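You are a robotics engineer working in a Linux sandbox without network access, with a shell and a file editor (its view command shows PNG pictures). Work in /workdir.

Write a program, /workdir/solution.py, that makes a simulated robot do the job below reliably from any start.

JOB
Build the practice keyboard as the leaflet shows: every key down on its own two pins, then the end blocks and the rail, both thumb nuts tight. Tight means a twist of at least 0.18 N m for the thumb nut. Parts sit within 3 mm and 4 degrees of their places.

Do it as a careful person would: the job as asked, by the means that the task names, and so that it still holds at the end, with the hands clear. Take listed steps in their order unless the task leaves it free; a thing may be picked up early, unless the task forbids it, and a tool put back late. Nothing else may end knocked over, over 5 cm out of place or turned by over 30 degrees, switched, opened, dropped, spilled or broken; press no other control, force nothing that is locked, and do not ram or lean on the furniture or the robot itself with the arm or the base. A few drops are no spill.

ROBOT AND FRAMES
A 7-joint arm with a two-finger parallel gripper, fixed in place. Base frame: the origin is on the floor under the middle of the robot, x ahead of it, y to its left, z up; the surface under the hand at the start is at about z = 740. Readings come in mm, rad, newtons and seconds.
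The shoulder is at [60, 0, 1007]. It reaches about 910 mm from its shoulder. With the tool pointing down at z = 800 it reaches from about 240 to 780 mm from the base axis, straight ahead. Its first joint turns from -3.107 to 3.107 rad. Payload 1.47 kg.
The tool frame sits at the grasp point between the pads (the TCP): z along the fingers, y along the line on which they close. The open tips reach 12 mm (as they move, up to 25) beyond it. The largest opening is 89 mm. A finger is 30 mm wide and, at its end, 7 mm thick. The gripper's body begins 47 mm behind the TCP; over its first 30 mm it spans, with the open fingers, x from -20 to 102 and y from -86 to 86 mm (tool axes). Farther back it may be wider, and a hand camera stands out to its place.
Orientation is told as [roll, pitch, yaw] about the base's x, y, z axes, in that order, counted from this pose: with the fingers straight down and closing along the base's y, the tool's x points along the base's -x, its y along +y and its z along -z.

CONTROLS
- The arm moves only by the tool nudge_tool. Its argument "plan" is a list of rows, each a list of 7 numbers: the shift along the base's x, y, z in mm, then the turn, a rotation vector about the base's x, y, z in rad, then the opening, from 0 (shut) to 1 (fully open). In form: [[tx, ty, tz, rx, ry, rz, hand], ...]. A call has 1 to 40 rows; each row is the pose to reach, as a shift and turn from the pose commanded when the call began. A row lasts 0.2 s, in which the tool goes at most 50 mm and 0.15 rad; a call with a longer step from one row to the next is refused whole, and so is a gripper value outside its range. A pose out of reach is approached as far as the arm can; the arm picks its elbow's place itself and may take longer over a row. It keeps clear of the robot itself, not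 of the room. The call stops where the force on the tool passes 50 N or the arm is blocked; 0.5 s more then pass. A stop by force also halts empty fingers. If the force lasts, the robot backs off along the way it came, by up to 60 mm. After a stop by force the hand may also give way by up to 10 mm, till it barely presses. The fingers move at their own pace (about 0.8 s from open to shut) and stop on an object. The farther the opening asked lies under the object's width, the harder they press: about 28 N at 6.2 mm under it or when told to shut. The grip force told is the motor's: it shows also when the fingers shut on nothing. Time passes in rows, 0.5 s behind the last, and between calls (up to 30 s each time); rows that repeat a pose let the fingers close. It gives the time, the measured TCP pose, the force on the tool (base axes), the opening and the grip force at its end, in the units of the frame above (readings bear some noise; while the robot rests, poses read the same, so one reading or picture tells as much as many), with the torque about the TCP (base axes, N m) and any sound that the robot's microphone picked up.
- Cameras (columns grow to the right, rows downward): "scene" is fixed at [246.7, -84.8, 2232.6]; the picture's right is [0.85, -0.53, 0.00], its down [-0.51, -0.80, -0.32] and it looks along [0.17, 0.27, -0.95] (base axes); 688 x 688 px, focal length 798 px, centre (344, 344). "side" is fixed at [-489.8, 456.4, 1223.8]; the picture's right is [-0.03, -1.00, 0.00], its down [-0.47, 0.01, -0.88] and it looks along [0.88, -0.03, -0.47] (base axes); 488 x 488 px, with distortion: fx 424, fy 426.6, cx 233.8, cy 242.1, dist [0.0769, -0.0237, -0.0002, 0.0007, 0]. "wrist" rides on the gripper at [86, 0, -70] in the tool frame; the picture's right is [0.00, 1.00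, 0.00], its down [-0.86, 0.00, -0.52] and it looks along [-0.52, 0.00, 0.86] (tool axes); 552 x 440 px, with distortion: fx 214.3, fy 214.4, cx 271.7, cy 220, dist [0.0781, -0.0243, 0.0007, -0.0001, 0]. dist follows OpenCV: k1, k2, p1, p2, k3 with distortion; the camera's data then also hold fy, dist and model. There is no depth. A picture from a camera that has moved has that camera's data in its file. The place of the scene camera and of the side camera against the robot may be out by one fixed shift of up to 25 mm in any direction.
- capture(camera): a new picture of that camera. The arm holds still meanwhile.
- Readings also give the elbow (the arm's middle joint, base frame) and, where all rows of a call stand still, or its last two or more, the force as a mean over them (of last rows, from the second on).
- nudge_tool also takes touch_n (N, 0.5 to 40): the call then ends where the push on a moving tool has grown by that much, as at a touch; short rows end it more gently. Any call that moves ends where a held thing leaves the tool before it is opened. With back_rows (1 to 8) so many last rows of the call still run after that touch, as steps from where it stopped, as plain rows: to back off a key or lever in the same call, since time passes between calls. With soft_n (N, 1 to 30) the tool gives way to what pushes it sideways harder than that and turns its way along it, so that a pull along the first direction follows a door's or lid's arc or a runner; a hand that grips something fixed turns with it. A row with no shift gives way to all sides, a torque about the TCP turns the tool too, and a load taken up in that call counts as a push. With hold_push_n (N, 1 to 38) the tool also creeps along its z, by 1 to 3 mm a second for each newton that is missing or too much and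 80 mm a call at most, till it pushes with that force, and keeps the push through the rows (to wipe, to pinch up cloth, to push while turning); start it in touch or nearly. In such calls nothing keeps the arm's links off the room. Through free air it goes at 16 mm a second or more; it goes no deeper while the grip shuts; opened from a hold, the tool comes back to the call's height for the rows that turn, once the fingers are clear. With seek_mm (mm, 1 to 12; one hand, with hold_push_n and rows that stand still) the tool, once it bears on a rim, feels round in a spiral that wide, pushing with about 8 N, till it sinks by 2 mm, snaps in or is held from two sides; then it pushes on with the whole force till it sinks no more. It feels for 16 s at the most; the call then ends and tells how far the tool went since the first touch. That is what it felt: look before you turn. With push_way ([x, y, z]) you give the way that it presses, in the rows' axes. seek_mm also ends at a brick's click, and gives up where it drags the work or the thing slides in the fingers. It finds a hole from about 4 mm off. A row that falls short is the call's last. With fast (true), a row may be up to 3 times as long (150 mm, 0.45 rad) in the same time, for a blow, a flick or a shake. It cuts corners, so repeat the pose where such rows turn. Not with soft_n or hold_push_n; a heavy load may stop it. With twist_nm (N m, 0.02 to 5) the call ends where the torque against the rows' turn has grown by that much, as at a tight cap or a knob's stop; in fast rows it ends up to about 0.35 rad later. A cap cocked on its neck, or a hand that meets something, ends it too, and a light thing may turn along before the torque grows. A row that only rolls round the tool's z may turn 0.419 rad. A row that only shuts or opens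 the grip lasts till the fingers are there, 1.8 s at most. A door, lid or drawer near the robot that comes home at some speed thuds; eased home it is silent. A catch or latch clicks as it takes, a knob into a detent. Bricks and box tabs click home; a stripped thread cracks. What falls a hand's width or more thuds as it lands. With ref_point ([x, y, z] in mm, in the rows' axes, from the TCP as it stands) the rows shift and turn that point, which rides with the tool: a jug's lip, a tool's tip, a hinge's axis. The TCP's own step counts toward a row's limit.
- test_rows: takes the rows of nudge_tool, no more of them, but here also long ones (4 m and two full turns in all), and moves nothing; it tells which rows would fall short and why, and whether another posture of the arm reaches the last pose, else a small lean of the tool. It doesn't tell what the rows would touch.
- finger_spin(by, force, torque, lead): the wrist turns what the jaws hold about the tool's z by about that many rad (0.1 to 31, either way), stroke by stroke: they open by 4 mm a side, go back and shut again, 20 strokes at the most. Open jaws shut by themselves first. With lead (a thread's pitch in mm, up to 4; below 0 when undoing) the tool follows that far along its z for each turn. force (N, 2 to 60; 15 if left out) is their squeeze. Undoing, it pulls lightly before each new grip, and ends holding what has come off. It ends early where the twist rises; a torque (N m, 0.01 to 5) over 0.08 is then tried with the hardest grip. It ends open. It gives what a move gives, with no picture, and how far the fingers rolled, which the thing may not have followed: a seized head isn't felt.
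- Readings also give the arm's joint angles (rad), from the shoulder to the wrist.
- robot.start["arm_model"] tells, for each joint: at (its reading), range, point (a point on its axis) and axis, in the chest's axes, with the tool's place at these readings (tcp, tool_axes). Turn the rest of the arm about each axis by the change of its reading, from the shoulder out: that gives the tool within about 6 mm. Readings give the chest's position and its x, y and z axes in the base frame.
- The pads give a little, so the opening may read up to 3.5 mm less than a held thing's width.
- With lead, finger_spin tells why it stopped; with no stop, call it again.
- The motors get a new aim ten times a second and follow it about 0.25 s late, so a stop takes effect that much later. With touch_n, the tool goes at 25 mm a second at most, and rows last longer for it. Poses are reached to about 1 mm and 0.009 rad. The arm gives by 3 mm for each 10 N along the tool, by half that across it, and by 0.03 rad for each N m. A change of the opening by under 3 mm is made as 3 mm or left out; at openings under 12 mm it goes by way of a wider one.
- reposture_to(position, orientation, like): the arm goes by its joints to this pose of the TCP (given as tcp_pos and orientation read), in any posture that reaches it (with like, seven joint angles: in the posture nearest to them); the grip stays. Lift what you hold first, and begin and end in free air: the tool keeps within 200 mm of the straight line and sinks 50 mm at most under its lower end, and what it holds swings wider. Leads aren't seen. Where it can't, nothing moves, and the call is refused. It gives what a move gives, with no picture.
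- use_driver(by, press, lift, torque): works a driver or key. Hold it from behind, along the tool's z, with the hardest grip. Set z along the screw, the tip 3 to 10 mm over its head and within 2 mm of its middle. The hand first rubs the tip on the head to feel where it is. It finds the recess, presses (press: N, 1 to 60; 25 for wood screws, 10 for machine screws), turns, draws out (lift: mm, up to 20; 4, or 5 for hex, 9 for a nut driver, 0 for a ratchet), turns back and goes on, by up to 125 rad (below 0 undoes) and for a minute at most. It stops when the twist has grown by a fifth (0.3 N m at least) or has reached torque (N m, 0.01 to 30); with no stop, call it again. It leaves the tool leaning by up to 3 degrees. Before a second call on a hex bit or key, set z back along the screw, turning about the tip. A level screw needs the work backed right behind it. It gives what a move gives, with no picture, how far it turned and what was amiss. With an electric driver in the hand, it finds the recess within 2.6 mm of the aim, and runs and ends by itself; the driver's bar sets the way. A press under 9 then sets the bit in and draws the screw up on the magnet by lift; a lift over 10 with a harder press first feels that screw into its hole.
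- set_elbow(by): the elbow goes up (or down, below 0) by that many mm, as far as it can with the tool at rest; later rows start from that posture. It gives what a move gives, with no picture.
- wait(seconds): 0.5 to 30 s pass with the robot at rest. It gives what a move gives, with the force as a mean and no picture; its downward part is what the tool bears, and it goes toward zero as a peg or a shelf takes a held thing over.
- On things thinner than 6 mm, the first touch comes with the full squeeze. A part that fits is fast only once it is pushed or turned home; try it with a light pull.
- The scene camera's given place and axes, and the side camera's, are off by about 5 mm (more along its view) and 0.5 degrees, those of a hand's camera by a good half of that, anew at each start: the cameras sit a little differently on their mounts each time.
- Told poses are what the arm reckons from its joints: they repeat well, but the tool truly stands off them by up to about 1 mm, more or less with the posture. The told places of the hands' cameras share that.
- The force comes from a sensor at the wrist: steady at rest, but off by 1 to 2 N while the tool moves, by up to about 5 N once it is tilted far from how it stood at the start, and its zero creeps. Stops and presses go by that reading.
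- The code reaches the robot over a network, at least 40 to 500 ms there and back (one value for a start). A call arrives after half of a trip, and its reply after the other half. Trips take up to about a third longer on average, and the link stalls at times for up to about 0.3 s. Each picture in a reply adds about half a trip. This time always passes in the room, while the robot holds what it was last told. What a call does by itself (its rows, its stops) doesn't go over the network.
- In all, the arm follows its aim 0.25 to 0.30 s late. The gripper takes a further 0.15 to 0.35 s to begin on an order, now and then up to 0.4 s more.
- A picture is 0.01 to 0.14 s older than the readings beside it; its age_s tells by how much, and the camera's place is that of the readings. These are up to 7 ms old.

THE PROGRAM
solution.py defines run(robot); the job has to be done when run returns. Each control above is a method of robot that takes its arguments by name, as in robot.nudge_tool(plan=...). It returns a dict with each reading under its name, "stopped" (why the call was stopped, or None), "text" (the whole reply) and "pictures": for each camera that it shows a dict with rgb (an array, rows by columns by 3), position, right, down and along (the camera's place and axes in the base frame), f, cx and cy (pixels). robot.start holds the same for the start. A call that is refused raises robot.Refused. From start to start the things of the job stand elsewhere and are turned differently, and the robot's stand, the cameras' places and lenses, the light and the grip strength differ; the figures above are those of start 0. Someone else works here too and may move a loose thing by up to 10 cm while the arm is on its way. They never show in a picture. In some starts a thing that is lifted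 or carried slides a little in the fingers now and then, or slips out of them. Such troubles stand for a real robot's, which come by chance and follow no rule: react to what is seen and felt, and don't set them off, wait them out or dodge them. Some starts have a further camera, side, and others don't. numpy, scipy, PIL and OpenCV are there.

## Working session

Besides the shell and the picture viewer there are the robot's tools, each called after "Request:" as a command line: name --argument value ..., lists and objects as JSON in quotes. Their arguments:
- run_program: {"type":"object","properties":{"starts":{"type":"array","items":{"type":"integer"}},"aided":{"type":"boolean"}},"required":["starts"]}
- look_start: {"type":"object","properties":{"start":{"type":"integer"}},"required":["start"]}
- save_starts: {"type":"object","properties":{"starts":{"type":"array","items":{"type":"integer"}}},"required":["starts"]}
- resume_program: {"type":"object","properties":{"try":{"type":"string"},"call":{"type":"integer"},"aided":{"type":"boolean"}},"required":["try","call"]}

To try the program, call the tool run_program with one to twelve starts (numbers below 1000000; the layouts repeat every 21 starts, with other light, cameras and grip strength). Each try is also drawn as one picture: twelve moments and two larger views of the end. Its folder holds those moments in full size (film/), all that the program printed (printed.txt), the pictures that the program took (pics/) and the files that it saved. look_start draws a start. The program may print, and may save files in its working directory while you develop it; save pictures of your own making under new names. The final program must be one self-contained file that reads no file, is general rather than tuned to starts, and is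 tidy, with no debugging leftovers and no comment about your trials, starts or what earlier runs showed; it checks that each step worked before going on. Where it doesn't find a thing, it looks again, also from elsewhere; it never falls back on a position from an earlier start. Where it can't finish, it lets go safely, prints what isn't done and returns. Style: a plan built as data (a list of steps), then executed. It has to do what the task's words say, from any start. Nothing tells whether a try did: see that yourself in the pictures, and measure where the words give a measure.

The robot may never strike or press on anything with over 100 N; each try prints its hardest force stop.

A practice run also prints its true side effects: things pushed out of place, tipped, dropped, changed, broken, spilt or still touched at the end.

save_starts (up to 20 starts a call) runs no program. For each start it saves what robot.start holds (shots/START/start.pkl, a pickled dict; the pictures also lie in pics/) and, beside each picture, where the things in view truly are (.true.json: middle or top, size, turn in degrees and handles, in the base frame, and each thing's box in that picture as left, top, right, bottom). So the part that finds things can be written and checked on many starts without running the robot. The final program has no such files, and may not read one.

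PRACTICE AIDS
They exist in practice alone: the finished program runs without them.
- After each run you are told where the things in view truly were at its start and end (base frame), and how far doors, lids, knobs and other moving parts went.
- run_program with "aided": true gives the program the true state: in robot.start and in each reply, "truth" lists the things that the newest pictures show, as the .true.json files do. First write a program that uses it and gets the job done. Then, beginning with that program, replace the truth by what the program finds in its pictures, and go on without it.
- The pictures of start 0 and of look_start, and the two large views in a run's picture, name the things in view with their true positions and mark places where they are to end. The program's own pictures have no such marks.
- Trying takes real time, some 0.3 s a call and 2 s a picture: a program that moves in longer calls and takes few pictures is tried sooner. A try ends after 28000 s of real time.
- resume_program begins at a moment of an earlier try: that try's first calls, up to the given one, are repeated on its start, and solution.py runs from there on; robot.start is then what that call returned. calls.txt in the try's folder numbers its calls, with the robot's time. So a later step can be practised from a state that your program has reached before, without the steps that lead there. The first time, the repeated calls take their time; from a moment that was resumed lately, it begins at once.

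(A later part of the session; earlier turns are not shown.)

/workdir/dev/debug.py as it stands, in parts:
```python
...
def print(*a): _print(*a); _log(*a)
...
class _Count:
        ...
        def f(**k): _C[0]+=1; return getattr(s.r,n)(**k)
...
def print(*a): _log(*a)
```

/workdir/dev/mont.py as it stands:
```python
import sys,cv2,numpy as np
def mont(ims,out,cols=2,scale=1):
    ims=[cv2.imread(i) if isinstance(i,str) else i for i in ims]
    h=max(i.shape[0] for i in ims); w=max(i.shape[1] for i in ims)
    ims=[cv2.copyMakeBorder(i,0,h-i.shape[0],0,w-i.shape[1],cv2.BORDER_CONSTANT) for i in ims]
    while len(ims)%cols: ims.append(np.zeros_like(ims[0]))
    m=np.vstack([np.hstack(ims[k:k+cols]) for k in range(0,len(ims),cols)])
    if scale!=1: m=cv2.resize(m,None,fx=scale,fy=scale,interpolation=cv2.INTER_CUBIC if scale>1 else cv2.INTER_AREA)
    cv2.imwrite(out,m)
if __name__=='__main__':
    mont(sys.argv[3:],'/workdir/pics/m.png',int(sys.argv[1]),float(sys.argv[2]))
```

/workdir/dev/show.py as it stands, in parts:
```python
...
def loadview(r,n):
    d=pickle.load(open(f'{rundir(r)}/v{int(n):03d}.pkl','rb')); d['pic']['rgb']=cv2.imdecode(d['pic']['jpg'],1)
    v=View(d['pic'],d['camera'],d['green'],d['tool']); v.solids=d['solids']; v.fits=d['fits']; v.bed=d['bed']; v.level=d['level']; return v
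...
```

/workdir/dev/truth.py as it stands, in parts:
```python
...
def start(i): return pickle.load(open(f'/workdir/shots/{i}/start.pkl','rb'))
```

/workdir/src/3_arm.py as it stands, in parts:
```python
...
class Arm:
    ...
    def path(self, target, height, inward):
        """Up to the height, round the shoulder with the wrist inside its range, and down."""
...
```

```bash
cd /workdir && sed -n 296,402p src/4_build.py
```

```text
        return np.vstack([hand_points(self.arm.opening), apply(self.held[1], self.held[0].body())])

    def free_way(self, target):
        """The rows of the shortest way to the pose that is clear of the leaflet and high over the studs."""
        points, ends = self.carried_points(), (self.arm.aim, target)
        wanted = min(25, *(self.clearance(apply(T, points)) - 3 for T in ends))
        hanging = max(T[2, 3] - apply(T, points)[:, 2].min() for T in self.arm.path(target, 0, 0))
        height = self.level + max(TRAVEL_HEIGHT, STUD_TOP + 18 + hanging)
        for extra, inward in ((0, 0), (0, 40), (0, 100), (60, 0), (60, 100), (0, 200), (0, 400), (200, 0), (200, 200)):
            poses = self.arm.path(target, height + extra, inward)
            if all(self.clearance(apply(T, points)) > wanted and self.kinematics.spare_reach(T) > 2 for T in poses):
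                return poses
        raise Trouble("no free way was found")

    def straighten(self):
        """Brings the elbow back up where the arm has swung it far aside; tells whether it did."""
        points, joints = self.carried_points(), self.kinematics.solve(self.arm.aim)
        if joints is None or np.abs(joints - self.arm.joints)[[0, 2, 4]].max() < 0.8:
            return False
        station = self.kinematics.polar(self.arm.aim)
        for lift, radius in product((20, 60, 120, 200), (station[1], 420)):
            tool = self.kinematics.from_polar(station[0], radius, station[2] + lift, *station[3:])
            joints = self.kinematics.solve(tool)
            if joints is None:
                continue
            swept = np.vstack([apply(self.kinematics.forward(between_joints)[0], points)
                               for between_joints in np.linspace(self.arm.joints, joints, 12)])
            if swept[:, 2].min() > self.level + STUD_TOP + 10 and self.clearance(swept) > 15:
                self.arm.reposture(tool, joints)
                return True
        return False

    def travel(self, target):
        """Takes the tool, and what it holds, to the pose."""
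        for last in (False, False, True):
            arrived = self.arm.follow(self.free_way(target))
            if self.arm.reply["stopped"]:
                raise Trouble(f"the way was cut short: {self.arm.reply['stopped']}")
            if (last or not self.straighten()) and arrived:
                return
        raise Trouble("the arm does not get there")

    # ------------------------------------------------------------------ picking up

    def over(self, tool):
        """The pose at travel height from which the tool comes down to this one."""
        station = self.kinematics.polar(tool)
        station[2] = max(station[2], self.level + TRAVEL_HEIGHT)
        while self.kinematics.spare_reach(self.kinematics.from_polar(*station)) < 9 and station[1] > 400:
            station[1] -= 5
        return self.kinematics.from_polar(*station)

    def crowding(self, view, T):
        """Gives the function that tells how much of the table under the low parts of a hand near T is taken up."""
        spots = np.c_[T[:2, 3] + lattice(*[np.arange(-300, 301, 4)] * 2), np.full(151 ** 2, self.level)]
        green = spots[view.chance_at("green", spots) > 0.9, :2]
        table = Delaunay(cv2.convexHull(green.astype(np.float32))[:, 0])

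        def share(tool, opening):
            points = apply(tool, np.vstack([box_points(box, 6) for box in hand_boxes(opening + 3)[:6]]))
            points = points[points[:, 2] < self.level + 33]
            points[:, 2] = self.level
            counted = view.shows(points) & (table.find_simplex(points[:, :2]) >= 0)
            return np.mean(counted * view.chance_at("not green", points))

        return share

    def can_grip(self, tool, opening):
        return all(self.can_take(T, opening, 8) for T in (tool, raised(tool, 35), self.over(tool)))

    def plain_grips(self, shape, T):
        """The upright grips that the part can be fitted with, each as the part's pose turned to suit it."""
        turns = {RAIL: (0, np.pi), THUMB_NUT: np.arange(0, 2 * np.pi, np.pi / 8)}.get(shape, (0,))
        ways = sorted((T @ flat(0, 0, 0, turn) for turn in turns), key=lambda way: abs(self.kinematics.polar(way @ HOLD)[3]))
        return (way for way in ways if self.can_grip(way @ grip_on(shape), shape.width + PLAY))

    def reaching_grip(self, shape, T, crowding):
        """A grip for a part that is too far off or too hemmed in for a plain one.

        The hand takes it by an end and leans; where that is not enough it comes a little askew,
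        and the jaws turn the part as they shut. Gives the tool's pose, the opening, the width
        that is gripped, and how the part is going to sit in the hand.
        """
        end = max(shape.half_length - 20, 0)
        holds = [(0, y, shape.width) for y in {end, -end, end / 2, 0}]
        if shape.dot:
            holds = [(0, y, shape.width) for y in (end, end / 2, 0)] + [(shape.dot[0], -end, 22.5)]
        if shape is THUMB_NUT:
            turns, rolls, skews = np.arange(0, 2 * np.pi, np.pi / 12), [0], [0]
        else:
            turns, rolls, skews = (0, np.pi), np.radians(np.arange(-15, 16, 5)), np.radians(np.arange(-42, 43, 7))
        roll_scale = 0.14 if shape is BLACK_KEY else 0.2
        tilts = sorted(product(np.radians(np.arange(0, 61, 6)), rolls, skews),
                       key=lambda tilt: norm(np.divide(tilt, (0.9, roll_scale, 0.4))))
        body, best, patience = shape.body(4), None, 300
        for (lean, roll, skew), (x, y, width), turn in product(tilts, holds, turns):
            def placed(roll, skew):
                tool = flat(0, 0, 0, turn + skew) @ pose(turn=(0, roll, 0)) @ pose(turn=(lean, 0, 0)) @ HOLD
                tool[:2, 3] = (x, y) - apply(tool, (-5, 0, tip_depth(width) - 8))[:2]
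                tool[2, 3] = 3.5 - apply(tool, finger_tips(width))[:, 2].min()
                return tool

            tool = placed(roll, skew)
            if self.kinematics.spare_reach(raised(T @ tool, 35)) < 9:
                continue
            across, sideways, depth = apply(inv(tool), body).T
            sideways = sideways[(np.abs(across) < 22) & (depth < tip_depth(width) + 2)]
```

```bash
cd /workdir && cat dev/build.py dev/debug.py dev/resume.py dev/nospin.py dev/show.py dev/rep.py dev/ed.py dev/truth.py dev/x_probe.py; ls runs; nproc; free -g
```

```text
import sys,glob,pickle,base64,zlib
s=''.join(open(f).read() for f in sorted(glob.glob('/workdir/src/*.py')))
for a in sys.argv[1:]:
    if ':' in a:   # resume:RUN:CALL
        _,r,c=a.split(':'); r,_,st=r.partition('_'); d=glob.glob(f'/workdir/runs/{int(r):03d}_start{st or "*"}')[0]
        s+=f"\n_STATE={base64.b64encode(zlib.compress(open(f'{d}/state{c}.pkl','rb').read()))!r}\n_C[0]={c}\n"+open('/workdir/dev/resume.py').read()
    else: s+=open(f'/workdir/dev/{a}.py').read()
open('/workdir/solution.py','w').write(s)
compile(s,'s','exec')


# ---- development patches (not part of the final program)
import pickle as _pk, os as _os, sys as _sys, time as _time
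_N=[0]; _LOG=open('log.txt','w'); _print=print
def _log(*a): _print(*a,file=_LOG,flush=True)
def print(*a): _print(*a); _log(*a)
_adjust=adjust
def adjust(views,shape,arrange,spread,reaches):
    T,x,share=_adjust(views,shape,arrange,spread,reaches)
    f=_sys._getframe(1)
    while f.f_code.co_name in('refine','<listcomp>','<genexpr>','<lambda>'): f=f.f_back
    who=f.f_code.co_name
    v=views[0]
    _log('      fit',getattr(v,'n',-1),who,shape.name,np.round(x,2).tolist(),round(share,2))
    v.__dict__.setdefault('fits',[]).append((who,shape.name,T,share))
    _dump(v)
    return T,x,share
def _dump(v):
    if hasattr(v,'n'):
        B=_B[0]; held=getattr(B,'held',None)
        _pk.dump(dict(pic=v.pic,camera=v.camera,tool=v.tool,green=v.green,solids=v.solids,fits=getattr(v,'fits',[]),bed=getattr(B,'bed',None),level=getattr(B,'level',None),held=held and (held[0].name,held[1]),opening=B.arm.opening),open(f'v{v.n:03d}.pkl','wb'))
_init=View.__init__
def _vinit(self,picture,camera,green,tool=None):
    _init(self,picture,camera,green,tool); _N[0]+=1; self.n=_N[0]; self.green=green
    self.pic={k:v for k,v in picture.items() if k!='rgb'}; self.pic['jpg']=cv2.imencode('.jpg',picture['rgb'],[cv2.IMWRITE_JPEG_QUALITY,97,cv2.IMWRITE_JPEG_SAMPLING_FACTOR,0x111111])[1]; _dump(self)
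    f=_sys._getframe(2); _log('    view',self.n,f.f_code.co_name,'t',_B[0].arm.reply['clock'],'call',_C[0])
View.__init__=_vinit
_C=[0]
class _Count:
    def __init__(s,r): s.r=r; s.start=r.start; s.Refused=r.Refused
    def __getattr__(s,n):
        def f(**k): _C[0]+=1; return getattr(s.r,n)(**k)
        return f
_B=[None]; _binit=Builder.__init__
def _b(self,robot): _B[0]=self; _binit(self,_Count(robot))
Builder.__init__=_b
_note=Arm.note
def _n(self,r):
    _note(self,r)
    std=('clock','tcp_pos','orientation','ft_','gripper_w','finger_f','joint','elbow','chest','mean force','stopped','stops so far')
    extra=[l for l in r['text'].split('\n') if not l.startswith(std)]
    if r['stopped'] or extra: _log('      !',r['clock'],'call',_C[0],[n for n in [_sys._getframe(k).f_code.co_name for k in (2,3,4)] if n[0]!='_'][:2],(r['stopped'] or '').replace('the force on the tool changed by as much as was asked','touch').split('; the commanded')[0],extra,np.round(r['tcp_pos'],1),r['ft_force'],r['gripper_width'])
Arm.note=_n
_ti=Trouble.__init__
def _t(self,*a): _ti(self,*a); _log('      TROUBLE',a,_B[0].arm.reply['clock'] if _B[0] else '','call',_C[0])
Trouble.__init__=_t
_settle=Arm.settle
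def _s(self,target,spots,within):
    c=_C[0]; _settle(self,target,spots,within); _log('      settle',_C[0]-c,np.round((apply(self.tool,spots)-apply(target,spots))[:,:2],2).tolist())
Arm.settle=_s
_SH={s.name:s for s in [*WHITE_KEYS.values(),BLACK_KEY,END_BLOCK,RAIL,THUMB_NUT]}
_co=Builder.carry_out
def _c(self,step):
    _log('== step',step.name,'call',_C[0],'t',self.arm.reply['clock'],'real',round(_time.time()-_T0))
    st={k:getattr(self,k) for k in('green','scene_camera','mount','level','bed','leaflet','table','free','kinematics')}
    st['kinematics']=st['kinematics'].__dict__; st['loose']=[(s.name,T) for s,T in self.loose]; st['done']=[d.name for d in self.done]; st['hand']=self.arm.hand
    _pk.dump(st,open(f'state{_C[0]}.pkl','wb'))
    return _co(self,step)
Builder.carry_out=_c; _T0=_time.time()
_tr=Builder.travel
def _t2(self,target):
    c=_C[0]; _tr(self,target); q=self.kinematics.solve(self.arm.aim)
    _log('      travel',_C[0]-c,np.round(self.kinematics.polar(target),2).tolist(),'dq',None if q is None else np.round(self.arm.joints-q,1).tolist())
Builder.travel=_t2
_rp=Arm.reposture
def _r2(self,t,j): _log('      reposture',np.round(self.joints,1).tolist(),np.round(j,1).tolist()); _rp(self,t,j); _log('       ->',np.round(self.joints,1).tolist())
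Arm.reposture=_r2
_ft=Arm.feel_to
def _f2(self,*a,**k):
    r=_ft(self,*a,**k); B=_B[0]
    if _sys._getframe(1).f_code.co_name=='lower': _log('      reached',round(B.held_height(),1),'k',_sys._getframe(1).f_locals['k'],'of',round(_sys._getframe(1).f_locals['lowest'],1))
    return r
Arm.feel_to=_f2
_mh=Builder.measure_held
def _m2(self,view):
    g=self.held[1]; _mh(self,view); d=inv(g)@self.held[1]
    if norm(d[:3,3])>1.5 or norm(turn_of(d))>0.02: _log('      SLID',np.round(d[:3,3],1).tolist(),np.round(turn_of(d),3).tolist(),'opening',self.arm.opening,'view',view.n)
Builder.measure_held=_m2
def print(*a): _log(*a)
import base64 as _b64, zlib as _zl
_st=_pk.loads(_zl.decompress(_b64.b64decode(_STATE)))
Kinematics.__init__=lambda self,start: self.__dict__.update(_st['kinematics'])
_plan=make_plan
make_plan=lambda: [s for s in _plan() if s.name not in _st['done']]
def _b2(self,robot):
    _B[0]=self; tc,tp=table_colour,told_pose; g=globals(); g['table_colour']=g['told_pose']=lambda x:None
    r=_Count(robot); r.start=dict(r.start,pictures=dict(scene=dict(rgb=0),wrist=dict(rgb=0))); _binit(self,r); g['table_colour'],g['told_pose']=tc,tp
    for k,v in _st.items():
        if k not in('kinematics','hand'): setattr(self,k,v)
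    self.loose=[(_SH[n],T) for n,T in _st['loose']]; self.done=[s for s in _plan() if s.name in _st['done']]; self.arm.hand=_st['hand']
Builder.__init__=_b2; Builder.survey=lambda self: None

Builder.tighten=lambda self: True
import sys,pickle,glob; sys.path.insert(0,'/workdir/dev')
exec(''.join(open(f).read() for f in sorted(glob.glob('/workdir/src/*.py'))))
from mont import mont
SH={s.name:s for s in [*WHITE_KEYS.values(),BLACK_KEY,END_BLOCK,RAIL,THUMB_NUT,KEY_BED]}
def rundir(r): r,_,s=str(r).partition('_'); return glob.glob(f'/workdir/runs/{int(r):03d}_start{s or "*"}')[0]
def loadview(r,n):
    d=pickle.load(open(f'{rundir(r)}/v{int(n):03d}.pkl','rb')); d['pic']['rgb']=cv2.imdecode(d['pic']['jpg'],1)
    v=View(d['pic'],d['camera'],d['green'],d['tool']); v.solids=d['solids']; v.fits=d['fits']; v.bed=d['bed']; v.level=d['level']; return v
def draw(v,fits=None,s=1.5):
    im=cv2.resize(v.image.astype(np.uint8)[:,:,::-1],None,fx=s,fy=s,interpolation=cv2.INTER_CUBIC)
    for who,name,T,share in ({(f[0],f[1]):f for f in sorted(v.fits,key=lambda f:f[3])}.values() if fits is None else fits):
        sh=SH[name]; keep=v.solids; v.solids=keep[:1] if sh is not KEY_BED else keep
        P,uv,n,c=trace(v,sh,T,2.5); v.solids=keep; e=np.abs(((v.project(apply(T,P))-uv)*n).sum(1))
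        for p,k in zip(v.project(apply(T,P)),e): cv2.circle(im,tuple(np.round(((p+.5)*s-.5)*8).astype(int)),6,(255,255,0) if k<.8 else (255,0,255),-1,cv2.LINE_AA,3)
    return im
if __name__=='__main__':
    r=sys.argv[1]; ns=sys.argv[2:]; mont([draw(loadview(r,n),s=1.5 if len(ns)<5 else 1.1) for n in ns],'/workdir/pics/m.png',2 if len(ns)<5 else 3)
def rect(v,T,x0,x1,y0,y1,z,s=10,gain=1,gamma=1):
    xs,ys=np.meshgrid(np.arange(x0,x1,1/s)+.5/s,np.arange(y1,y0,-1/s)-.5/s)
    uv=v.project(apply(T,np.dstack([xs,ys,np.full(xs.shape,z)]).reshape(-1,3))).reshape(*xs.shape,2).astype(np.float32)
    im=cv2.remap(v.image,uv,None,cv2.INTER_CUBIC); return np.clip(255*(np.maximum(im,0)*gain/255)**gamma,0,255).astype(np.uint8)[:,:,::-1].copy()
def lastfit(v,name): return max((f for f in v.fits if f[1]==name),key=lambda f:f[3])[2]
import sys,glob,re
for r in sys.argv[1:]:
  r,_,s=r.partition('_')
  for d in sorted(glob.glob(f'/workdir/runs/{int(r):03d}_start{s or "*"}')):
    L=open(d+'/log.txt').read().split('\n'); print('##',d.split('/')[-1]); cur=last=''; seats=[]; out=[]
    for i,l in enumerate(L):
        if l.startswith('== step'): cur=re.sub(r'== step (.*) call (\d+).*',r'\1@\2',l); last=l; n=0
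        elif l.startswith('   seat'): seats.append('/'.join(l.split()[-3:]))
        elif 'reached' in l:
            w=l.split()
            if float(w[1])>float(w[5])+2.5 or w[3]!='0': out.append((cur,f'reached {w[1]} k{w[3]}'))
        elif re.search('TROUBLE|SLID|NOT IN|reposture|Not done|NOTE',l): out.append((cur,re.sub(r'reposture.*','reposture',l.strip())[:110]))
        elif l.startswith('      !') and not re.search("press_home|'lower'|tighten|_f2|stops so far",l): out.append((cur,re.sub(r"\[\] |stopped in |\[[-\d., ]*\] [\d.]*$|'","",l.strip())[:130]))
        elif 'view' in l and re.search('lay_down|find_bed|sightings',l): out.append((cur,' '.join(l.split()[1:3])))
    prev=None
    for c,t in out:
        print(('\n  '+c+':' if c!=prev else ' |'),t,end=''); prev=c
    a=[[float(x) for x in t.split('/')] for t in seats] or [[0,0,0]]; print('\n  seats',len(seats),'max miss',max(x[0] for x in a),'min share',min(x[1] for x in a),'proud',min(x[2] for x in a),max(x[2] for x in a),end=''); print('  last',last)
class F:
    def __init__(s,n): import glob; s.p=glob.glob(f'/workdir/src/{n}_*.py')[0]; s.s=open(s.p).read()
    def rep(s,a,b):
        assert a in s.s,a; s.s=s.s.replace(a,b); open(s.p,'w').write(s.s)
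    def sub(s,a,b,new):
        i=s.s.index(a); j=s.s.index(b,i) if b else len(s.s); s.s=s.s[:i]+new+s.s[j:]; open(s.p,'w').write(s.s)
import json,glob,pickle,numpy as np
def things(i):
    seen=set();th=[]
    for f in sorted(glob.glob(f'/workdir/shots/{i}/pics/*.true.json')):
        for t in json.load(open(f))['things']:
            k=(t['name'],tuple(t['centre']))
            if k not in seen: seen.add(k); th.append(t)
    return th
def start(i): return pickle.load(open(f'/workdir/shots/{i}/start.pkl','rb'))

_lower=Builder.lower
def _probe(self,step):
    if step.name not in ('left end block',): return _lower(self,step)
    hover=step.pin_top+3; self.hover(step,hover); holes=[(0,y,0) for y in step.shape.holes]
    B=self.bed.copy()
    for dx,dy in [(0,0),(.7,0),(-.7,0),(0,.7),(0,-.7),(1.3,0),(-1.3,0),(0,1.3),(0,-1.3),(1.9,0),(-1.9,0),(0,1.9),(0,-1.9)]:
        t=B@pose((dx,dy,0))@inv(B)@self.tool_for(step,hover)
        self.arm.settle(t,apply(self.held[1],holes),(0.3,0.6))
        p=apply(inv(B@step.seat)@self.arm.tool@self.held[1],holes[0])-holes[0]
        ok=self.arm.feel_to(raised(self.arm.aim,-11),4,1.0); r=self.arm.reply
        print('probe',np.round(p[:2],2),ok,round(self.held_height(),1),r['ft_force'],r['ft_torque'])
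        self.arm.move(raised(self.arm.aim,hover-self.held_height()),step=4)
    self.hover(step,hover); print('bed moved',np.round((inv(B)@self.bed)[:3,3],2),'held',np.round((grip_on(step.shape)@self.held[1])[:3,3],2),np.round(turn_of(grip_on(step.shape)@self.held[1]),3))
    B=self.bed.copy()
    for dx,dy in ((2.2,1.0),(-1.5,-2.5)):
        self.arm.settle(B@pose((dx,dy,0))@inv(B)@self.tool_for(step,hover-1),apply(self.held[1],holes),(0.5,0.6))
        self.arm.follow([self.arm.aim]*3,hold_push_n=8,seek_mm=4); r=self.arm.reply
        p=apply(inv(B@step.seat)@self.arm.tool@self.held[1],holes[0])-holes[0]
        print('seek',np.round(p[:2],2),round(self.held_height(),1),r['text'])
        self.arm.move(raised(self.arm.aim,hover-self.held_height()),step=4)
        self.hover(step,hover); print('bed moved',np.round((inv(B)@self.bed)[:3,3],2),'held',np.round((grip_on(step.shape)@self.held[1])[:3,3],2),np.round(turn_of(grip_on(step.shape)@self.held[1]),3))
    _lower(self,step)
Builder.lower=_probe
003_start0
004_start16
005_start16
006_start16
007_start16
008_start16
009_start16
010_start16
011_start16
012_start16
013_start16
014_start17
014_start18
014_start3
014_start7
2
               total        used        free      shared  buff/cache   available
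Mem:               3           0           3           0           0           3
Swap:              0           0           0
```

```bash
cd /workdir && python3 dev/rep.py 14_3 14_7 | cut -c1-900; grep -n -B6 -A3 "left the tool" runs/014_start3/log.txt runs/014_start7/log.txt | grep -v "fit " | cut -c1-220 | head -70
```

```text
## 014_start3

  key F@88: SLID [-0.1, -3.8, 2.0] [-0.047, -0.0, -0.003] opening 11.9 view 29 | 30 lay_down | 31 lay_down
  key G@131: TROUBLE ('it is no longer where it was seen',) 264.9 call 136
  key C sharp@241: SLID [-0.3, 0.4, -6.6] [-0.018, -0.0, 0.003] opening 10.4 view 67 | reached 44.9 k0 | reached 25.6 k1 | reached 24.7 k2
  key G sharp@330: SLID [-0.2, 1.0, 1.7] [0.018, -0.0, -0.003] opening 11.9 view 88
  right end block@407: 108 lay_down | 109 lay_down | ! 822.0 call 440 [travel, _t2] row 9: the held thing left the tool [heard: thud] [311.6 528.3 876.3]  | TROUBLE ('the way was cut short: stopped in row 9: the held thing left the tool; the commanded pose is now the | 113 sightings | 114 sightings
  rail@473: SLID [0.1, 16.0, -0.8] [0.009, 0.0, -0.0] opening 22.0 view 126 | reached 71.2 k0 | reached 56.4 k1 | SLID [0.0, -0.0, -0.0] [-0.087, 0.0, 0.001] opening 22.0 view 130 | reached 69.8 k2 | reached 70.0 k3 | reached 55.2 k4 | SLID [-0.1, 0.2, 0.2] [-0.076, -0.0, -0.0] opening 22.0 view 133 | reached 63.0 k5 | SLID [0.0, 5.2, 1.8] [-0.046, -0.0, -0.001] opening 22.0 view 134 | reached 57.4 k6 | SLID [0.0, 6.5, -2.1] [-0.09, -0.0, -0.001] opening 22.0 view 135 | reached 56.0 k7 | NOT IN PLACE rail
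  left thumb nut@561: NOT IN PLACE left thumb nut
  right thumb nut@586: TROUBLE ('a move was stopped: stopped in row 2: the force on the tool passed its limit at 54 N (the readings a | 150 lay_down | 151 lay_down | SLID [0.1, -3.4, 0.0] [0.0, 0.0, -0.0] opening 25.2 view 151 | 152 lay_down | SLID [-0.2, -0.4, 1.2] [-0.065, -0.001, 0.0] opening 24.1 view 158 | TROUBLE ('a move was stopped: stopped in row 2: the force on the tool passed its limit at 52 N (the readings a | 160 lay_down | 161 lay_down | SLID [0.5, -3.1, -0.0] [-0.0, 0.0, -0.0] opening 24.1 view 161 | TROUBLE ('a move was stopped: stopped in row 2: the arm was blocked; the commanded pose is now the measured on | 167 lay_down | 168 lay_down | SLID [0.0, -4.3, 0.0] [0.0, 0.0, -0.0] opening 24.1 view 168 | TROUBLE ('a move was stopped: stopped in row 4: the held thing left the tool; the commanded pose is now the me
  seats 17 max miss 2.57 min share 0.47 proud -0.3 12.5  last == step right thumb nut call 586 t 1070.0 real 925
## 014_start7

  : reposture
  key C@16: SLID [-0.1, 0.2, -9.7] [0.0, -0.001, 0.002] opening 12.9 view 10
  key high C@199: 50 sightings
  right end block@375: ! 671.9 call 385 [move, take] row 5: the held thing left the tool [ 564.3 -489.4  875.6]  | TROUBLE ('a move was stopped: stopped in row 5: the held thing left the tool; the commanded pose is now the me | 96 sightings | 97 sightings | reposture | 101 lay_down | 102 lay_down | SLID [-0.0, -0.5, -1.7] [-0.024, 0.0, 0.001] opening 30.0 view 106
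  left thumb nut@461: reached 69.1 k0 | reached 64.0 k1 | NOT IN PLACE left thumb nut
  right thumb nut@491: ! 877.4 call 501 [move, take] row 5: the held thing left the tool [ 286.7 -364.2  872.1]  | TROUBLE ('a move was stopped: stopped in row 5: the held thing left the tool; the commanded pose is now the me | 124 sightings | SLID [-0.2, -2.4, -4.7] [-0.004, -0.001, -0.0] opening 24.9 view 127
  seats 18 max miss 3.4 min share 0.56 proud -0.3 5.9  last == step right thumb nut call 491 t 861.1 real 697
runs/014_start3/log.txt-501-      travel 1 [1.64, 663.5, 874.07, 0.06, -0.0, 0.0] dq [-0.2, 0.0, 0.4, -0.0, -0.3, 0.0, 0.1]
runs/014_start3/log.txt-502-    view 111 take t 810.2 call 433
runs/014_start3/log.txt-504-    view 112 take t 818.9 call 439
runs/014_start3/log.txt:506:      ! 822.0 call 440 ['travel', '_t2'] stopped in row 9: the held thing left the tool ['heard: thud'] [311.6 528.3 876.3] [-1.0, 0.3, 1.3] 0.0
runs/014_start3/log.txt:507:      TROUBLE ('the way was cut short: stopped in row 9: the held thing left the tool; the commanded pose is now the measured one',) 822.0 call 440
runs/014_start3/log.txt:508:right end block: the way was cut short: stopped in row 9: the held thing left the tool; the commanded pose is now the measured one
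runs/014_start3/log.txt-509-    view 113 sightings t 825.2 call 443
runs/014_start3/log.txt-510-      travel 1 [1.53, 380.0, 1049.07, 0.0, -0.0, 0.45] dq [-0.4, -0.0, 0.3, -0.0, 0.3, 0.0, -0.3]
runs/014_start3/log.txt-511-    view 114 sightings t 830.5 call 445
--
runs/014_start3/log.txt-906-    view 170 take t 1230.7 call 695
runs/014_start3/log.txt-908-      ! 1232.2 call 696 ['move', 'take']  ['stops so far: 3, the hardest at 54 N'] [579.7 233.3 801. ] [0.0, 0.4, 1.5] 36.7
runs/014_start3/log.txt-909-      ! 1234.5 call 697 ['feel_to', '_f2']  ['stops so far: 3, the hardest at 54 N'] [581.1 231.  768.7] [2.0, -1.2, 3.0] 36.4
runs/014_start3/log.txt-910-      ! 1236.0 call 698 ['jaws', 'take']  ['stops so far: 3, the hardest at 54 N'] [579.8 233.  768.6] [-0.4, 1.3, 3.5] 24.1
runs/014_start3/log.txt-911-      ! 1237.4 call 699 ['move', 'take']  ['stops so far: 3, the hardest at 54 N'] [579.8 232.5 778. ] [-0.1, 0.4, 1.1] 24.1
runs/014_start3/log.txt:912:      ! 1238.9 call 700 ['move', 'take'] stopped in row 4: the held thing left the tool ['stops so far: 3, the hardest at 54 N'] [579.1 232.9 859.4] [-0.1, 0.2, 1.4] 0.0
runs/014_start3/log.txt:913:      TROUBLE ('a move was stopped: stopped in row 4: the held thing left the tool; the commanded pose is now the measured one',) 1238.9 call 700
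runs/014_start3/log.txt:914:right thumb nut: a move was stopped: stopped in row 4: the held thing left the tool; the commanded pose is now the measured one
runs/014_start3/log.txt-915-      ! 1240.5 call 701 ['jaws', 'recover']  ['stops so far: 3, the hardest at 54 N'] [579.4 233.  859.6] [-0.1, 0.3, 1.3] 11.9
runs/014_start3/log.txt-916-      ! 1241.9 call 702 ['move', 'recover']  ['stops so far: 3, the hardest at 54 N'] [579.1 233.  874. ] [0.0, 0.3, 1.5] 11.9
--
runs/014_start7/log.txt-373-    view 94 examine t 656.5 call 377
runs/014_start7/log.txt-376-      travel 1 [-0.77, 702.21, 874.55, 1.9, -0.0, 0.0] dq [0.3, 0.1, -0.7, -0.0, 0.6, 0.1, -0.2]
runs/014_start7/log.txt-377-    view 95 take t 663.6 call 380
runs/014_start7/log.txt:379:      ! 671.9 call 385 ['move', 'take'] stopped in row 5: the held thing left the tool [] [ 564.3 -489.4  875.6] [0.5, 0.6, -0.5] 0.0
runs/014_start7/log.txt:380:      TROUBLE ('a move was stopped: stopped in row 5: the held thing left the tool; the commanded pose is now the measured one',) 671.9 call 385
runs/014_start7/log.txt:381:right end block: a move was stopped: stopped in row 5: the held thing left the tool; the commanded pose is now the measured one
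runs/014_start7/log.txt-382-    view 96 sightings t 675.0 call 388
runs/014_start7/log.txt-383-      travel 1 [0.83, 380.0, 1049.55, 0.0, -0.0, 0.45] dq [0.4, -0.0, -0.3, -0.0, -0.3, 0.0, 0.3]
runs/014_start7/log.txt-384-    view 97 sightings t 685.2 call 390
--
runs/014_start7/log.txt-484-      travel 1 [-1.01, 429.8, 874.55, 0.17, -0.0, 0.0] dq [0.4, -0.0, -0.4, 0.0, -0.0, -0.0, 0.0]
runs/014_start7/log.txt-485-    view 122 examine t 865.4 call 493
runs/014_start7/log.txt-487-      travel 1 [-1.02, 429.15, 874.55, 0.16, -0.0, 0.0] dq [0.4, 0.0, -0.4, 0.0, -0.0, -0.0, 0.0]
runs/014_start7/log.txt-488-    view 123 take t 869.4 call 496
runs/014_start7/log.txt:490:      ! 877.4 call 501 ['move', 'take'] stopped in row 5: the held thing left the tool [] [ 286.7 -364.2  872.1] [0.6, 0.6, -0.3] 0.0
runs/014_start7/log.txt:491:      TROUBLE ('a move was stopped: stopped in row 5: the held thing left the tool; the commanded pose is now the measured one',) 877.4 call 501
runs/014_start7/log.txt:492:right thumb nut: a move was stopped: stopped in row 5: the held thing left the tool; the commanded pose is now the measured one
runs/014_start7/log.txt-493-    view 124 sightings t 880.4 call 504
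runs/014_start7/log.txt-494-      travel 1 [-1.08, 430.89, 874.55, 0.1, -0.0, 0.0] dq [0.4, -0.0, -0.4, 0.0, -0.0, -0.0, 0.0]
runs/014_start7/log.txt-495-    view 125 examine t 883.9 call 506
```

```bash
cd /workdir && cat runs/014_start18/log.txt | cut -c1-300 | head -20; cat runs/014_start18/calls.txt | cut -c1-200 | head; python3 - <<'E'
import sys; sys.path.insert(0,'dev')
import truth, numpy as np
for i in range(40):
    s=truth.start(i); print(i,np.round(s['joint angles'],1),np.round(s['tcp_pos']),np.round(s['orientation'],1),np.round(s['chest position']), np.round(s['elbow']))
print(s['arm_model']['range'])
E
```

```text
    view 1 survey t 0.0 call 1
      travel 1 [0.71, 380.0, 1050.0, 0.0, -0.0, 0.45] dq [1.3, 2.4, -2.4, -0.1, 1.4, 1.2, -1.0]
    view 2 survey t 10.5 call 3
      ! 13.9 call 4 ['travel', '_t2']  ["out of reach, approached as far as the arm can: row 3 (row 3: the arm would meet the robot's body; short by 21.0 mm and 0.0 rad)"] [348.5 247.8 938.6] [-0.1, 0.2, -0.5] 88.7
      ! 15.0 call 5 ['travel', '_t2']  ["out of reach, approached as far as the arm can: row 1 (row 1: the arm would meet the robot's body; short by 30.0 mm and 0.0 rad)"] [348.5 247.8 937.8] [-0.2, 0.0, -0.4] 88.7
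      ! 16.0 call 6 ['travel', '_t2']  ["out of reach, approached as far as the arm can: row 1 (row 1: the arm would meet the robot's body; short by 30.0 mm and 0.0 rad)"] [348.6 247.9 936.9] [-0.1, -0.1, -0.1] 88.7
      TROUBLE ('the arm does not get there',) 16.0 call 6
1 0.2 s capture
2 10.5 s nudge_tool
3 10.8 s capture
4 13.9 s nudge_tool
5 15.0 s nudge_tool
6 16.0 s nudge_tool
0 [ 1.1 -0.3 -0.   2.2 -0.   1.3 -2. ] [ 235.  333. 1049.] [-0. -0. -0.] [   0.    0. 1007.] [  37.  -46. 1300.]
1 [-0.7 -0.2  0.1  2.   0.   1.4  2.5] [ 395. -241. 1066.] [ 0. -0. -0.] [   0.    0. 1007.] [  51.   13. 1304.]
2 [-0.5 -0.5  0.1  2.2  0.1  1.4  2.7] [ 370. -119. 1073.] [-0.  0. -0.] [  -0.   -0. 1007.] [ -20.   52. 1289.]
3 [ 0.8  0.   0.   1.8  0.   1.3 -2.3] [ 401.  352. 1037.] [0. 0. 0.] [  -0.    0. 1007.] [ 104.   46. 1298.]
4 [ 1.  -0.1  0.   1.9  0.   1.3 -2.2] [ 315.  381. 1050.] [0. 0. 0.] [  -0.    0. 1007.] [  77.   27. 1303.]
5 [-1.7 -0.9  1.1  2.1  0.8  1.5  2.4] [ 460.  -52. 1008.] [0. 0. 0.] [   0.   -0. 1007.] [ 126.  208. 1209.]
6 [ 0.6  0.   0.   2.   0.   1.2 -2.5] [446. 280. 988.] [0. 0. 0.] [  -0.    0. 1007.] [ 105.   33. 1299.]
7 [-0.7 -0.1  0.2  2.   0.   1.2  2.6] [ 442. -216. 1019.] [ 0.  0. -0.] [   0.    0. 1007.] [  75.   -0. 1304.]
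8 [ 1.6 -0.8 -1.1  2.1 -0.7  1.5 -2.5] [ 461.   42. 1029.] [ 0. -0.  0.] [   0.    0. 1007.] [ 104. -188. 1233.]
9 [ 0.7 -0.   0.   1.9  0.   1.3 -2.4] [ 411.  325. 1031.] [0. 0. 0.] [  -0.    0. 1007.] [  98.   35. 1300.]
10 [ 1.3 -0.2 -0.   2.2 -0.   1.2 -1.9] [ 192.  382. 1018.] [0. 0. 0.] [  -0.   -0. 1007.] [  54.  -20. 1304.]
11 [ 0.6  0.   0.   1.8  0.   1.3 -2.5] [ 443.  298. 1038.] [0. 0. 0.] [  -0.   -0. 1007.] [ 106.   36. 1299.]
12 [ 0.8  0.   0.   1.8 -0.   1.4 -2.3] [ 404.  350. 1053.] [0. 0. 0.] [  -0.    0. 1007.] [ 104.   45. 1298.]
13 [-1.8 -0.7  1.1  2.   0.6  1.5  2.2] [ 444. -133. 1046.] [0. 0. 0.] [   0.    0. 1007.] [ 144.  165. 1240.]
14 [-0.8 -0.2  0.3  2.2  0.1  1.2  2.6] [ 429. -174. 1013.] [ 0.  0. -0.] [   0.    0. 1007.] [  55.   26. 1303.]
15 [ 0.8 -0.1  0.   2.1  0.   1.2 -2.3] [360. 312. 995.] [0. 0. 0.] [   0.   -0. 1007.] [  67.    9. 1304.]
16 [ 1.6 -0.6 -1.   1.9 -0.5  1.6 -2.4] [ 454.   91. 1092.] [ 0. -0. -0.] [  -0.    0. 1007.] [ 110. -147. 1261.]
17 [-1.  -0.1  0.   2.   0.   1.2  2.1] [ 307. -386. 1000.] [0. 0. 0.] [  -0.   -0. 1007.] [  79.  -29. 1303.]
18 [ 1.5  1.1 -2.1  2.1  0.9  1.7  2.4] [4.630e+02 1.000e+00 1.012e+03] [0. 0. 0.] [   0.    0. 1007.] [ 125.  241. 1169.]
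19 [ 1.1 -0.6 -0.5  2.2 -0.3  1.5 -2.4] [ 361.  116. 1066.] [0. 0. 0.] [   0.   -0. 1007.] [  21. -138. 1268.]
20 [-0.8 -0.  -0.   1.7  0.   1.4  2.4] [ 397. -332. 1082.] [0. 0. 0.] [  -0.    0. 1007.] [  93.  -33. 1301.]
21 [ 1.  -0.3 -0.4  2.  -0.1  1.3 -2.5] [ 411.  213. 1050.] [ 0.  0. -0.] [  -0.    0. 1007.] [  60.  -31. 1303.]
22 [ 1.2 -0.5 -0.7  2.1 -0.3  1.5 -2.5] [ 412.  108. 1065.] [ 0.  0. -0.] [  -0.   -0. 1007.] [  52. -120. 1279.]
23 [ 1.6 -0.6 -1.3  2.  -0.6  1.4 -2.6] [ 504.   16. 1006.] [ 0. -0.  0.] [  -0.   -0. 1007.] [ 113. -156. 1255.]
24 [ 1.3  0.   0.   1.8  0.   1.3 -1.8] [ 164.  470. 1048.] [0. 0. 0.] [   0.   -0. 1007.] [  72.   53. 1300.]
25 [ 0.8  0.   0.   1.9 -0.   1.2 -2.3] [ 396.  351. 1004.] [0. 0. 0.] [   0.   -0. 1007.] [ 103.   44. 1298.]
26 [ 1.5 -0.7 -1.2  2.  -0.6  1.5 -2.6] [ 487.   -6. 1032.] [-0.  0. -0.] [  -0.   -0. 1007.] [  94. -170. 1249.]
27 [ 1.5 -0.7 -0.7  2.1 -0.5  1.6 -2.2] [ 363.  146. 1081.] [0. 0. 0.] [  -0.    0. 1007.] [  87. -168. 1251.]
28 [-0.6 -0.1  0.   2.   0.   1.2  2.5] [ 431. -273. 1014.] [0. 0. 0.] [   0.    0. 1007.] [  89.  -21. 1302.]
29 [ 1.6 -0.8 -1.1  2.1 -0.7  1.5 -2.4] [ 461.   48. 1022.] [ 0.  0. -0.] [  -0.   -0. 1007.] [ 107. -188. 1233.]
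30 [ 1.5 -0.7 -1.1  2.  -0.6  1.5 -2.6] [ 486.  -10. 1052.] [0. 0. 0.] [   0.   -0. 1007.] [  95. -170. 1249.]
31 [-1.4 -0.8  0.8  2.   0.6  1.7  2.4] [ 408.  -30. 1097.] [-0.  0.  0.] [  -0.   -0. 1007.] [  70.  198. 1229.]
32 [ 0.7 -0.1 -0.   2.   0.   1.3 -2.5] [ 408.  266. 1031.] [-0.  0.  0.] [  -0.    0. 1007.] [  70.    7. 1304.]
33 [ 1.1 -0.6 -0.4  2.2 -0.2  1.5 -2.4] [ 350.  160. 1076.] [0. 0. 0.] [  -0.   -0. 1007.] [  25. -112. 1280.]
34 [ 1.2 -0.3 -0.6  2.1 -0.2  1.3 -2.5] [ 412.  204. 1051.] [ 0.  0. -0.] [  -0.   -0. 1007.] [  69.  -50. 1300.]
35 [-0.8 -0.2  0.3  2.1  0.1  1.3  2.6] [ 426. -180. 1029.] [0. 0. 0.] [  -0.   -0. 1007.] [  53.   26. 1303.]
36 [ 1.2 -0.4  0.   2.1  0.   1.4 -1.9] [ 172.  332. 1082.] [0. 0. 0.] [  -0.   -0. 1007.] [  33.  -70. 1295.]
37 [ 1.2 -0.6 -0.6  2.2 -0.3  1.5 -2.5] [ 375.  111. 1078.] [0. 0. 0.] [  -0.    0. 1007.] [  33. -137. 1270.]
38 [-0.7 -0.3  0.2  1.9  0.1  1.5  2.6] [ 419. -175. 1095.] [0. 0. 0.] [  -0.   -0. 1007.] [  46.   29. 1303.]
39 [-1.  -0.5  0.   2.4  0.   1.2  2.2] [ 248. -283. 1002.] [ 0.  0. -0.] [  -0.   -0. 1007.] [  14.   72. 1292.]
[[-3.05433, 3.05433], [-2.02458, 2.05949], [-3.05433, 3.05433], [-0.05236, 3.15905], [-3.05433, 3.05433], [-1.65806, 3.10669], [-3.05433, 3.05433]]
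```

```bash
cd /workdir && awk '/== step rail/,/== step left thumb/' runs/014_start3/log.txt | grep -v "^      !" | cut -c1-150 | awk 'NR<=48' ; cat > /tmp/a.py <<'E'
import sys; sys.path.insert(0,'/workdir/dev')
from show import *
ims=[]
for r,n in (('14_3',124),('14_3',126),('14_7',110),('14_7',111)):
    v=loadview(r,n); print([ (f[0],f[1],round(f[3],2)) for f in v.fits][:3])
    ims.append(cv2.resize(np.clip(255*(v.image/255)**0.7,0,255).astype(np.uint8)[:,:,::-1],None,fx=1.3,fy=1.3,interpolation=cv2.INTER_CUBIC))
mont(ims,'/workdir/pics/m.png',2)
E
python3 /tmp/a.py
```

```text
== step rail call 473 t 893.5 real 720
      travel 1 [0.77, 285.17, 874.07, 1.48, -0.0, 0.0] dq [0.3, -0.0, -0.4, -0.0, -0.2, 0.0, 0.2]
    view 122 examine t 896.9 call 475
      fit 122 measure_loose rail [-0.51, 2.63, -0.15, 0.04, 0.01, 0.11] 0.99
      travel 1 [0.77, 284.16, 874.07, 1.48, -0.0, 0.0] dq [0.4, -0.0, -0.4, -0.0, -0.3, 0.0, 0.2]
    view 123 take t 901.5 call 478
      fit 123 take rail [-0.12, 0.45, 0.13, -0.15, 0.01, -0.01] 0.95
    view 124 take t 910.0 call 484
      fit 124 measure_held rail [0.03, 0.03, -0.17, -0.07, 0.03, -0.4] 0.82
      travel 1 [0.78, 564.18, 854.41, -1.45, -0.0, 0.0] dq [0.4, 0.1, -0.5, -0.0, 0.3, 0.0, -0.2]
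    view 125 hover t 916.3 call 486
      fit 125 measure_held rail [0.05, 0.21, -0.07, -0.0, 0.01, 0.18] 0.76
      fit 125 measure_bed keyboard [-0.41, 0.02, 0.16, -0.0, -0.05, 0.13] 0.87
    view 126 hover t 918.1 call 488
      fit 126 measure_held rail [0.16, -0.09, -0.01, -0.01, 0.01, 0.24] 0.68
      fit 126 measure_held rail [0.17, -0.05, -0.03, -0.76, 0.01, 0.15] 0.66
      fit 126 measure_held rail [0.17, -1.02, -1.3, 7.4, 0.01, 0.21] 0.55
      fit 126 measure_held rail [0.03, -2.7, 0.63, -6.1, -0.0, 0.29] 0.63
      fit 126 measure_held rail [0.13, -0.23, -0.18, -1.6, 0.02, 0.08] 0.5
      fit 126 measure_held rail [0.05, 0.03, -0.84, 1.03, 0.01, -0.05] 0.6
      fit 126 measure_held rail [0.05, 0.14, 3.08, 1.06, -0.01, 0.02] 0.67
      fit 126 measure_held rail [0.1, -1.88, -0.96, 7.67, 0.02, 0.03] 0.5
      fit 126 measure_held rail [0.07, 0.67, 0.11, -7.61, 0.01, -0.0] 0.48
      fit 126 measure_held rail [0.04, -1.97, -0.51, 5.94, 0.0, -0.17] 0.51
      fit 126 measure_held rail [0.07, 0.06, 0.19, -7.2, 0.01, 0.03] 0.53
      fit 126 measure_held rail [0.12, -0.93, 2.16, 8.79, 0.01, 0.14] 0.61
      fit 126 measure_held rail [-0.04, -2.11, 3.39, -4.67, -0.03, -0.19] 0.58
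      fit 126 measure_held rail [0.05, -0.07, 2.92, 0.06, -0.0, -0.01] 0.5
      fit 126 measure_held rail [0.06, -1.4, 3.03, 0.7, -0.02, -0.03] 0.6
      fit 126 measure_held rail [0.02, -2.05, 1.93, 9.67, -0.0, -0.14] 0.24
      fit 126 measure_held rail [-0.29, -0.84, -1.6, -6.95, -0.04, -0.92] 0.41
      fit 126 measure_held rail [0.02, -1.92, 1.72, 9.8, 0.0, -0.06] 0.48
      fit 126 measure_held rail [0.07, 1.01, 4.04, -6.14, -0.01, 0.05] 0.55
      fit 126 measure_held rail [0.11, -1.85, 1.8, 8.95, -0.01, 0.17] 0.53
      fit 126 measure_held rail [0.07, 0.54, 4.0, -6.13, -0.02, 0.05] 0.64
      fit 126 measure_held rail [0.11, -0.38, -0.53, -0.13, 0.01, 0.09] 0.52
      fit 126 measure_held rail [0.1, 0.03, -0.79, 0.89, 0.01, -0.02] 0.72
      fit 126 measure_held rail [-0.72, -0.57, 1.29, 12.24, -0.05, -0.69] 0.35
      fit 126 measure_held rail [0.06, -0.71, 1.11, -9.25, -0.02, -0.62] 0.43
      fit 126 measure_held rail [-0.71, -2.95, 0.49, 11.91, -0.02, -0.99] 0.59
      fit 126 measure_held rail [-0.23, -0.08, -1.04, -7.5, -0.03, -0.91] 0.42
      fit 126 measure_held rail [0.13, 0.83, -0.81, 7.18, 0.02, 0.11] 0.44
      fit 126 measure_held rail [0.02, -1.18, 0.03, -6.98, -0.0, 0.15] 0.5
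      fit 126 measure_held rail [-0.1, 0.02, -0.07, 5.1, -0.0, -0.28] 0.63
      fit 126 measure_held rail [0.09, 0.02, 0.1, -6.56, 0.01, 0.1] 0.72
      fit 126 measure_held rail [-0.44, 1.87, 0.29, 3.51, -0.04, 0.54] 0.33
      fit 126 measure_held rail [-0.62, -0.2, -1.06, -6.73, -0.07, -0.89] 0.38
      fit 126 measure_held rail [0.01, -1.35, 2.47, 1.93, -0.01, 0.01] 0.45
[('measure_held', 'rail', np.float64(0.82))]
[('measure_held', 'rail', np.float64(0.68)), ('measure_held', 'rail', np.float64(0.66)), ('measure_held', 'rail', np.float64(0.55))]
[('take', 'rail', np.float64(0.96))]
[('measure_held', 'rail', np.float64(0.88))]
```

View /workdir/pics/m.png

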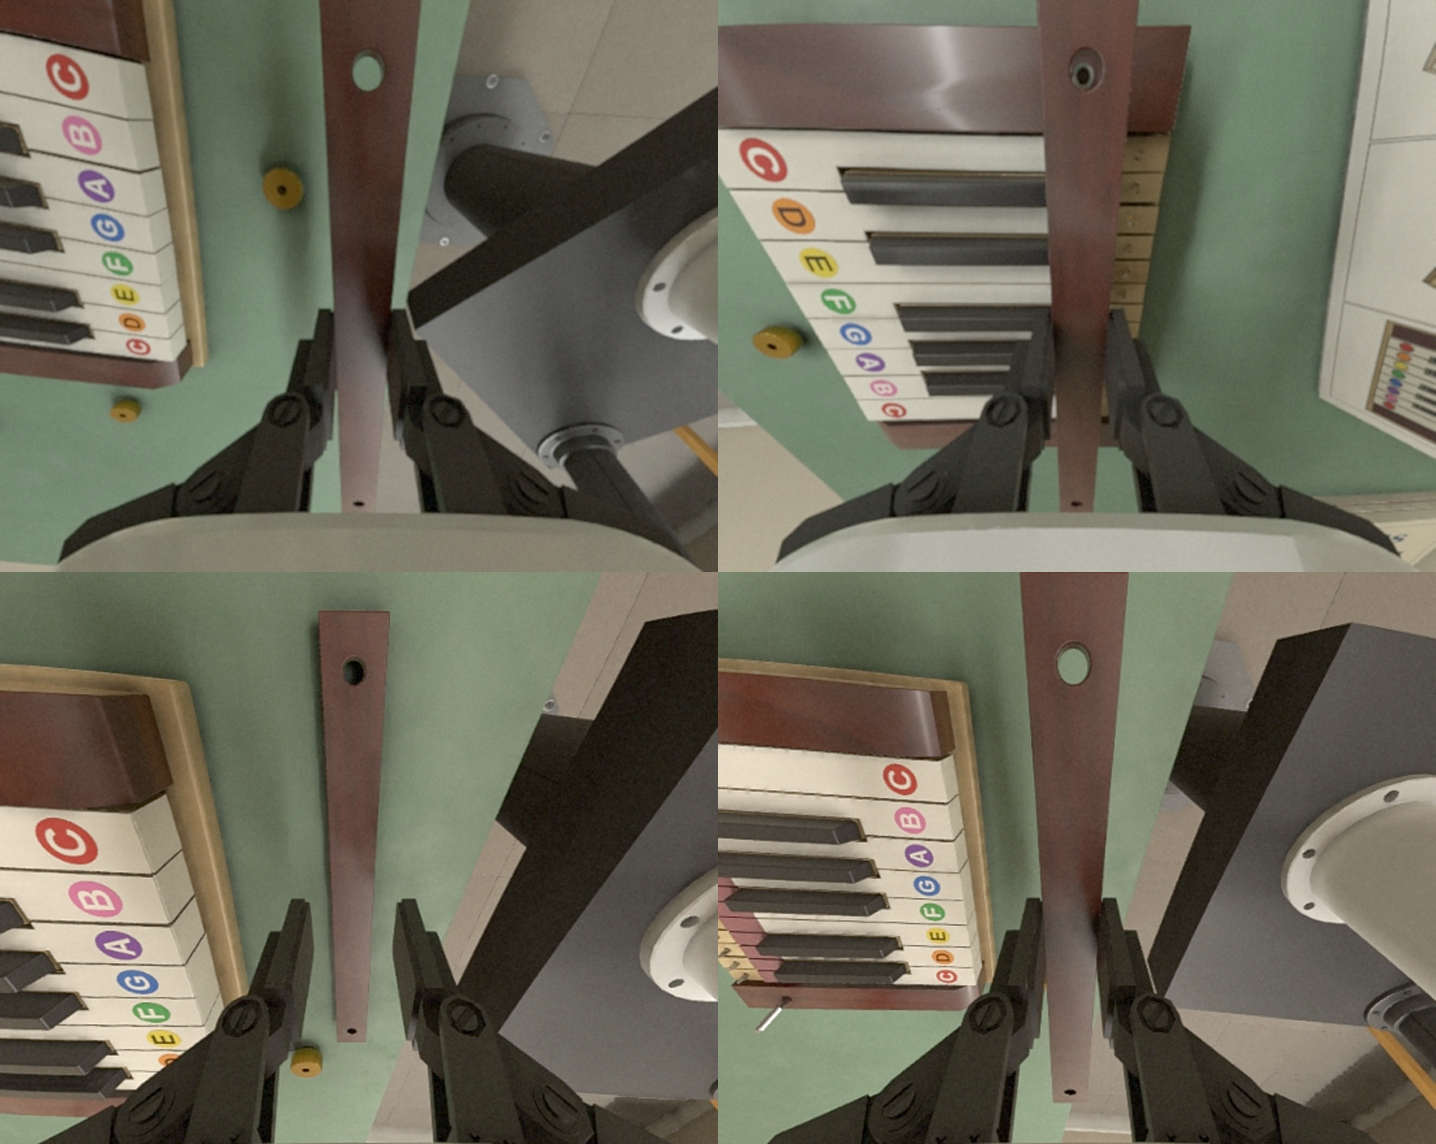

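```bash
cd /workdir && grep -n "view" runs/014_start17/log.txt | head -14; cat > /tmp/a.py <<'E'
import sys; sys.path.insert(0,'/workdir/dev')
from show import *
ims=[]
for r,n in (('14_17',4),('14_17',7),('14_3',3),('14_7',5)):
    v=loadview(r,n)
    ims.append(cv2.resize(np.clip(255*(v.image/255)**0.8,0,255).astype(np.uint8)[:330,:,::-1],None,fx=1.5,fy=1.5,interpolation=cv2.INTER_CUBIC))
mont(ims,'/workdir/pics/m.png',2)
E
python3 /tmp/a.py
```

```text
1:    view 1 survey t 0.0 call 1
3:    view 2 survey t 8.6 call 3
7:    view 3 calibrate_wrist t 18.7 call 7
10:    view 4 calibrate_wrist t 23.1 call 9
13:    view 5 calibrate_wrist t 27.4 call 11
16:    view 6 calibrate_wrist t 31.6 call 13
19:    view 7 calibrate_wrist t 35.8 call 15
22:    view 8 calibrate_wrist t 40.1 call 17
28:    view 9 examine t 47.1 call 19
31:    view 10 take t 51.5 call 22
33:    view 11 take t 59.9 call 28
36:    view 12 hover t 64.3 call 30
39:    view 13 hover t 66.5 call 32
44:    view 14 in_place t 79.9 call 39
```

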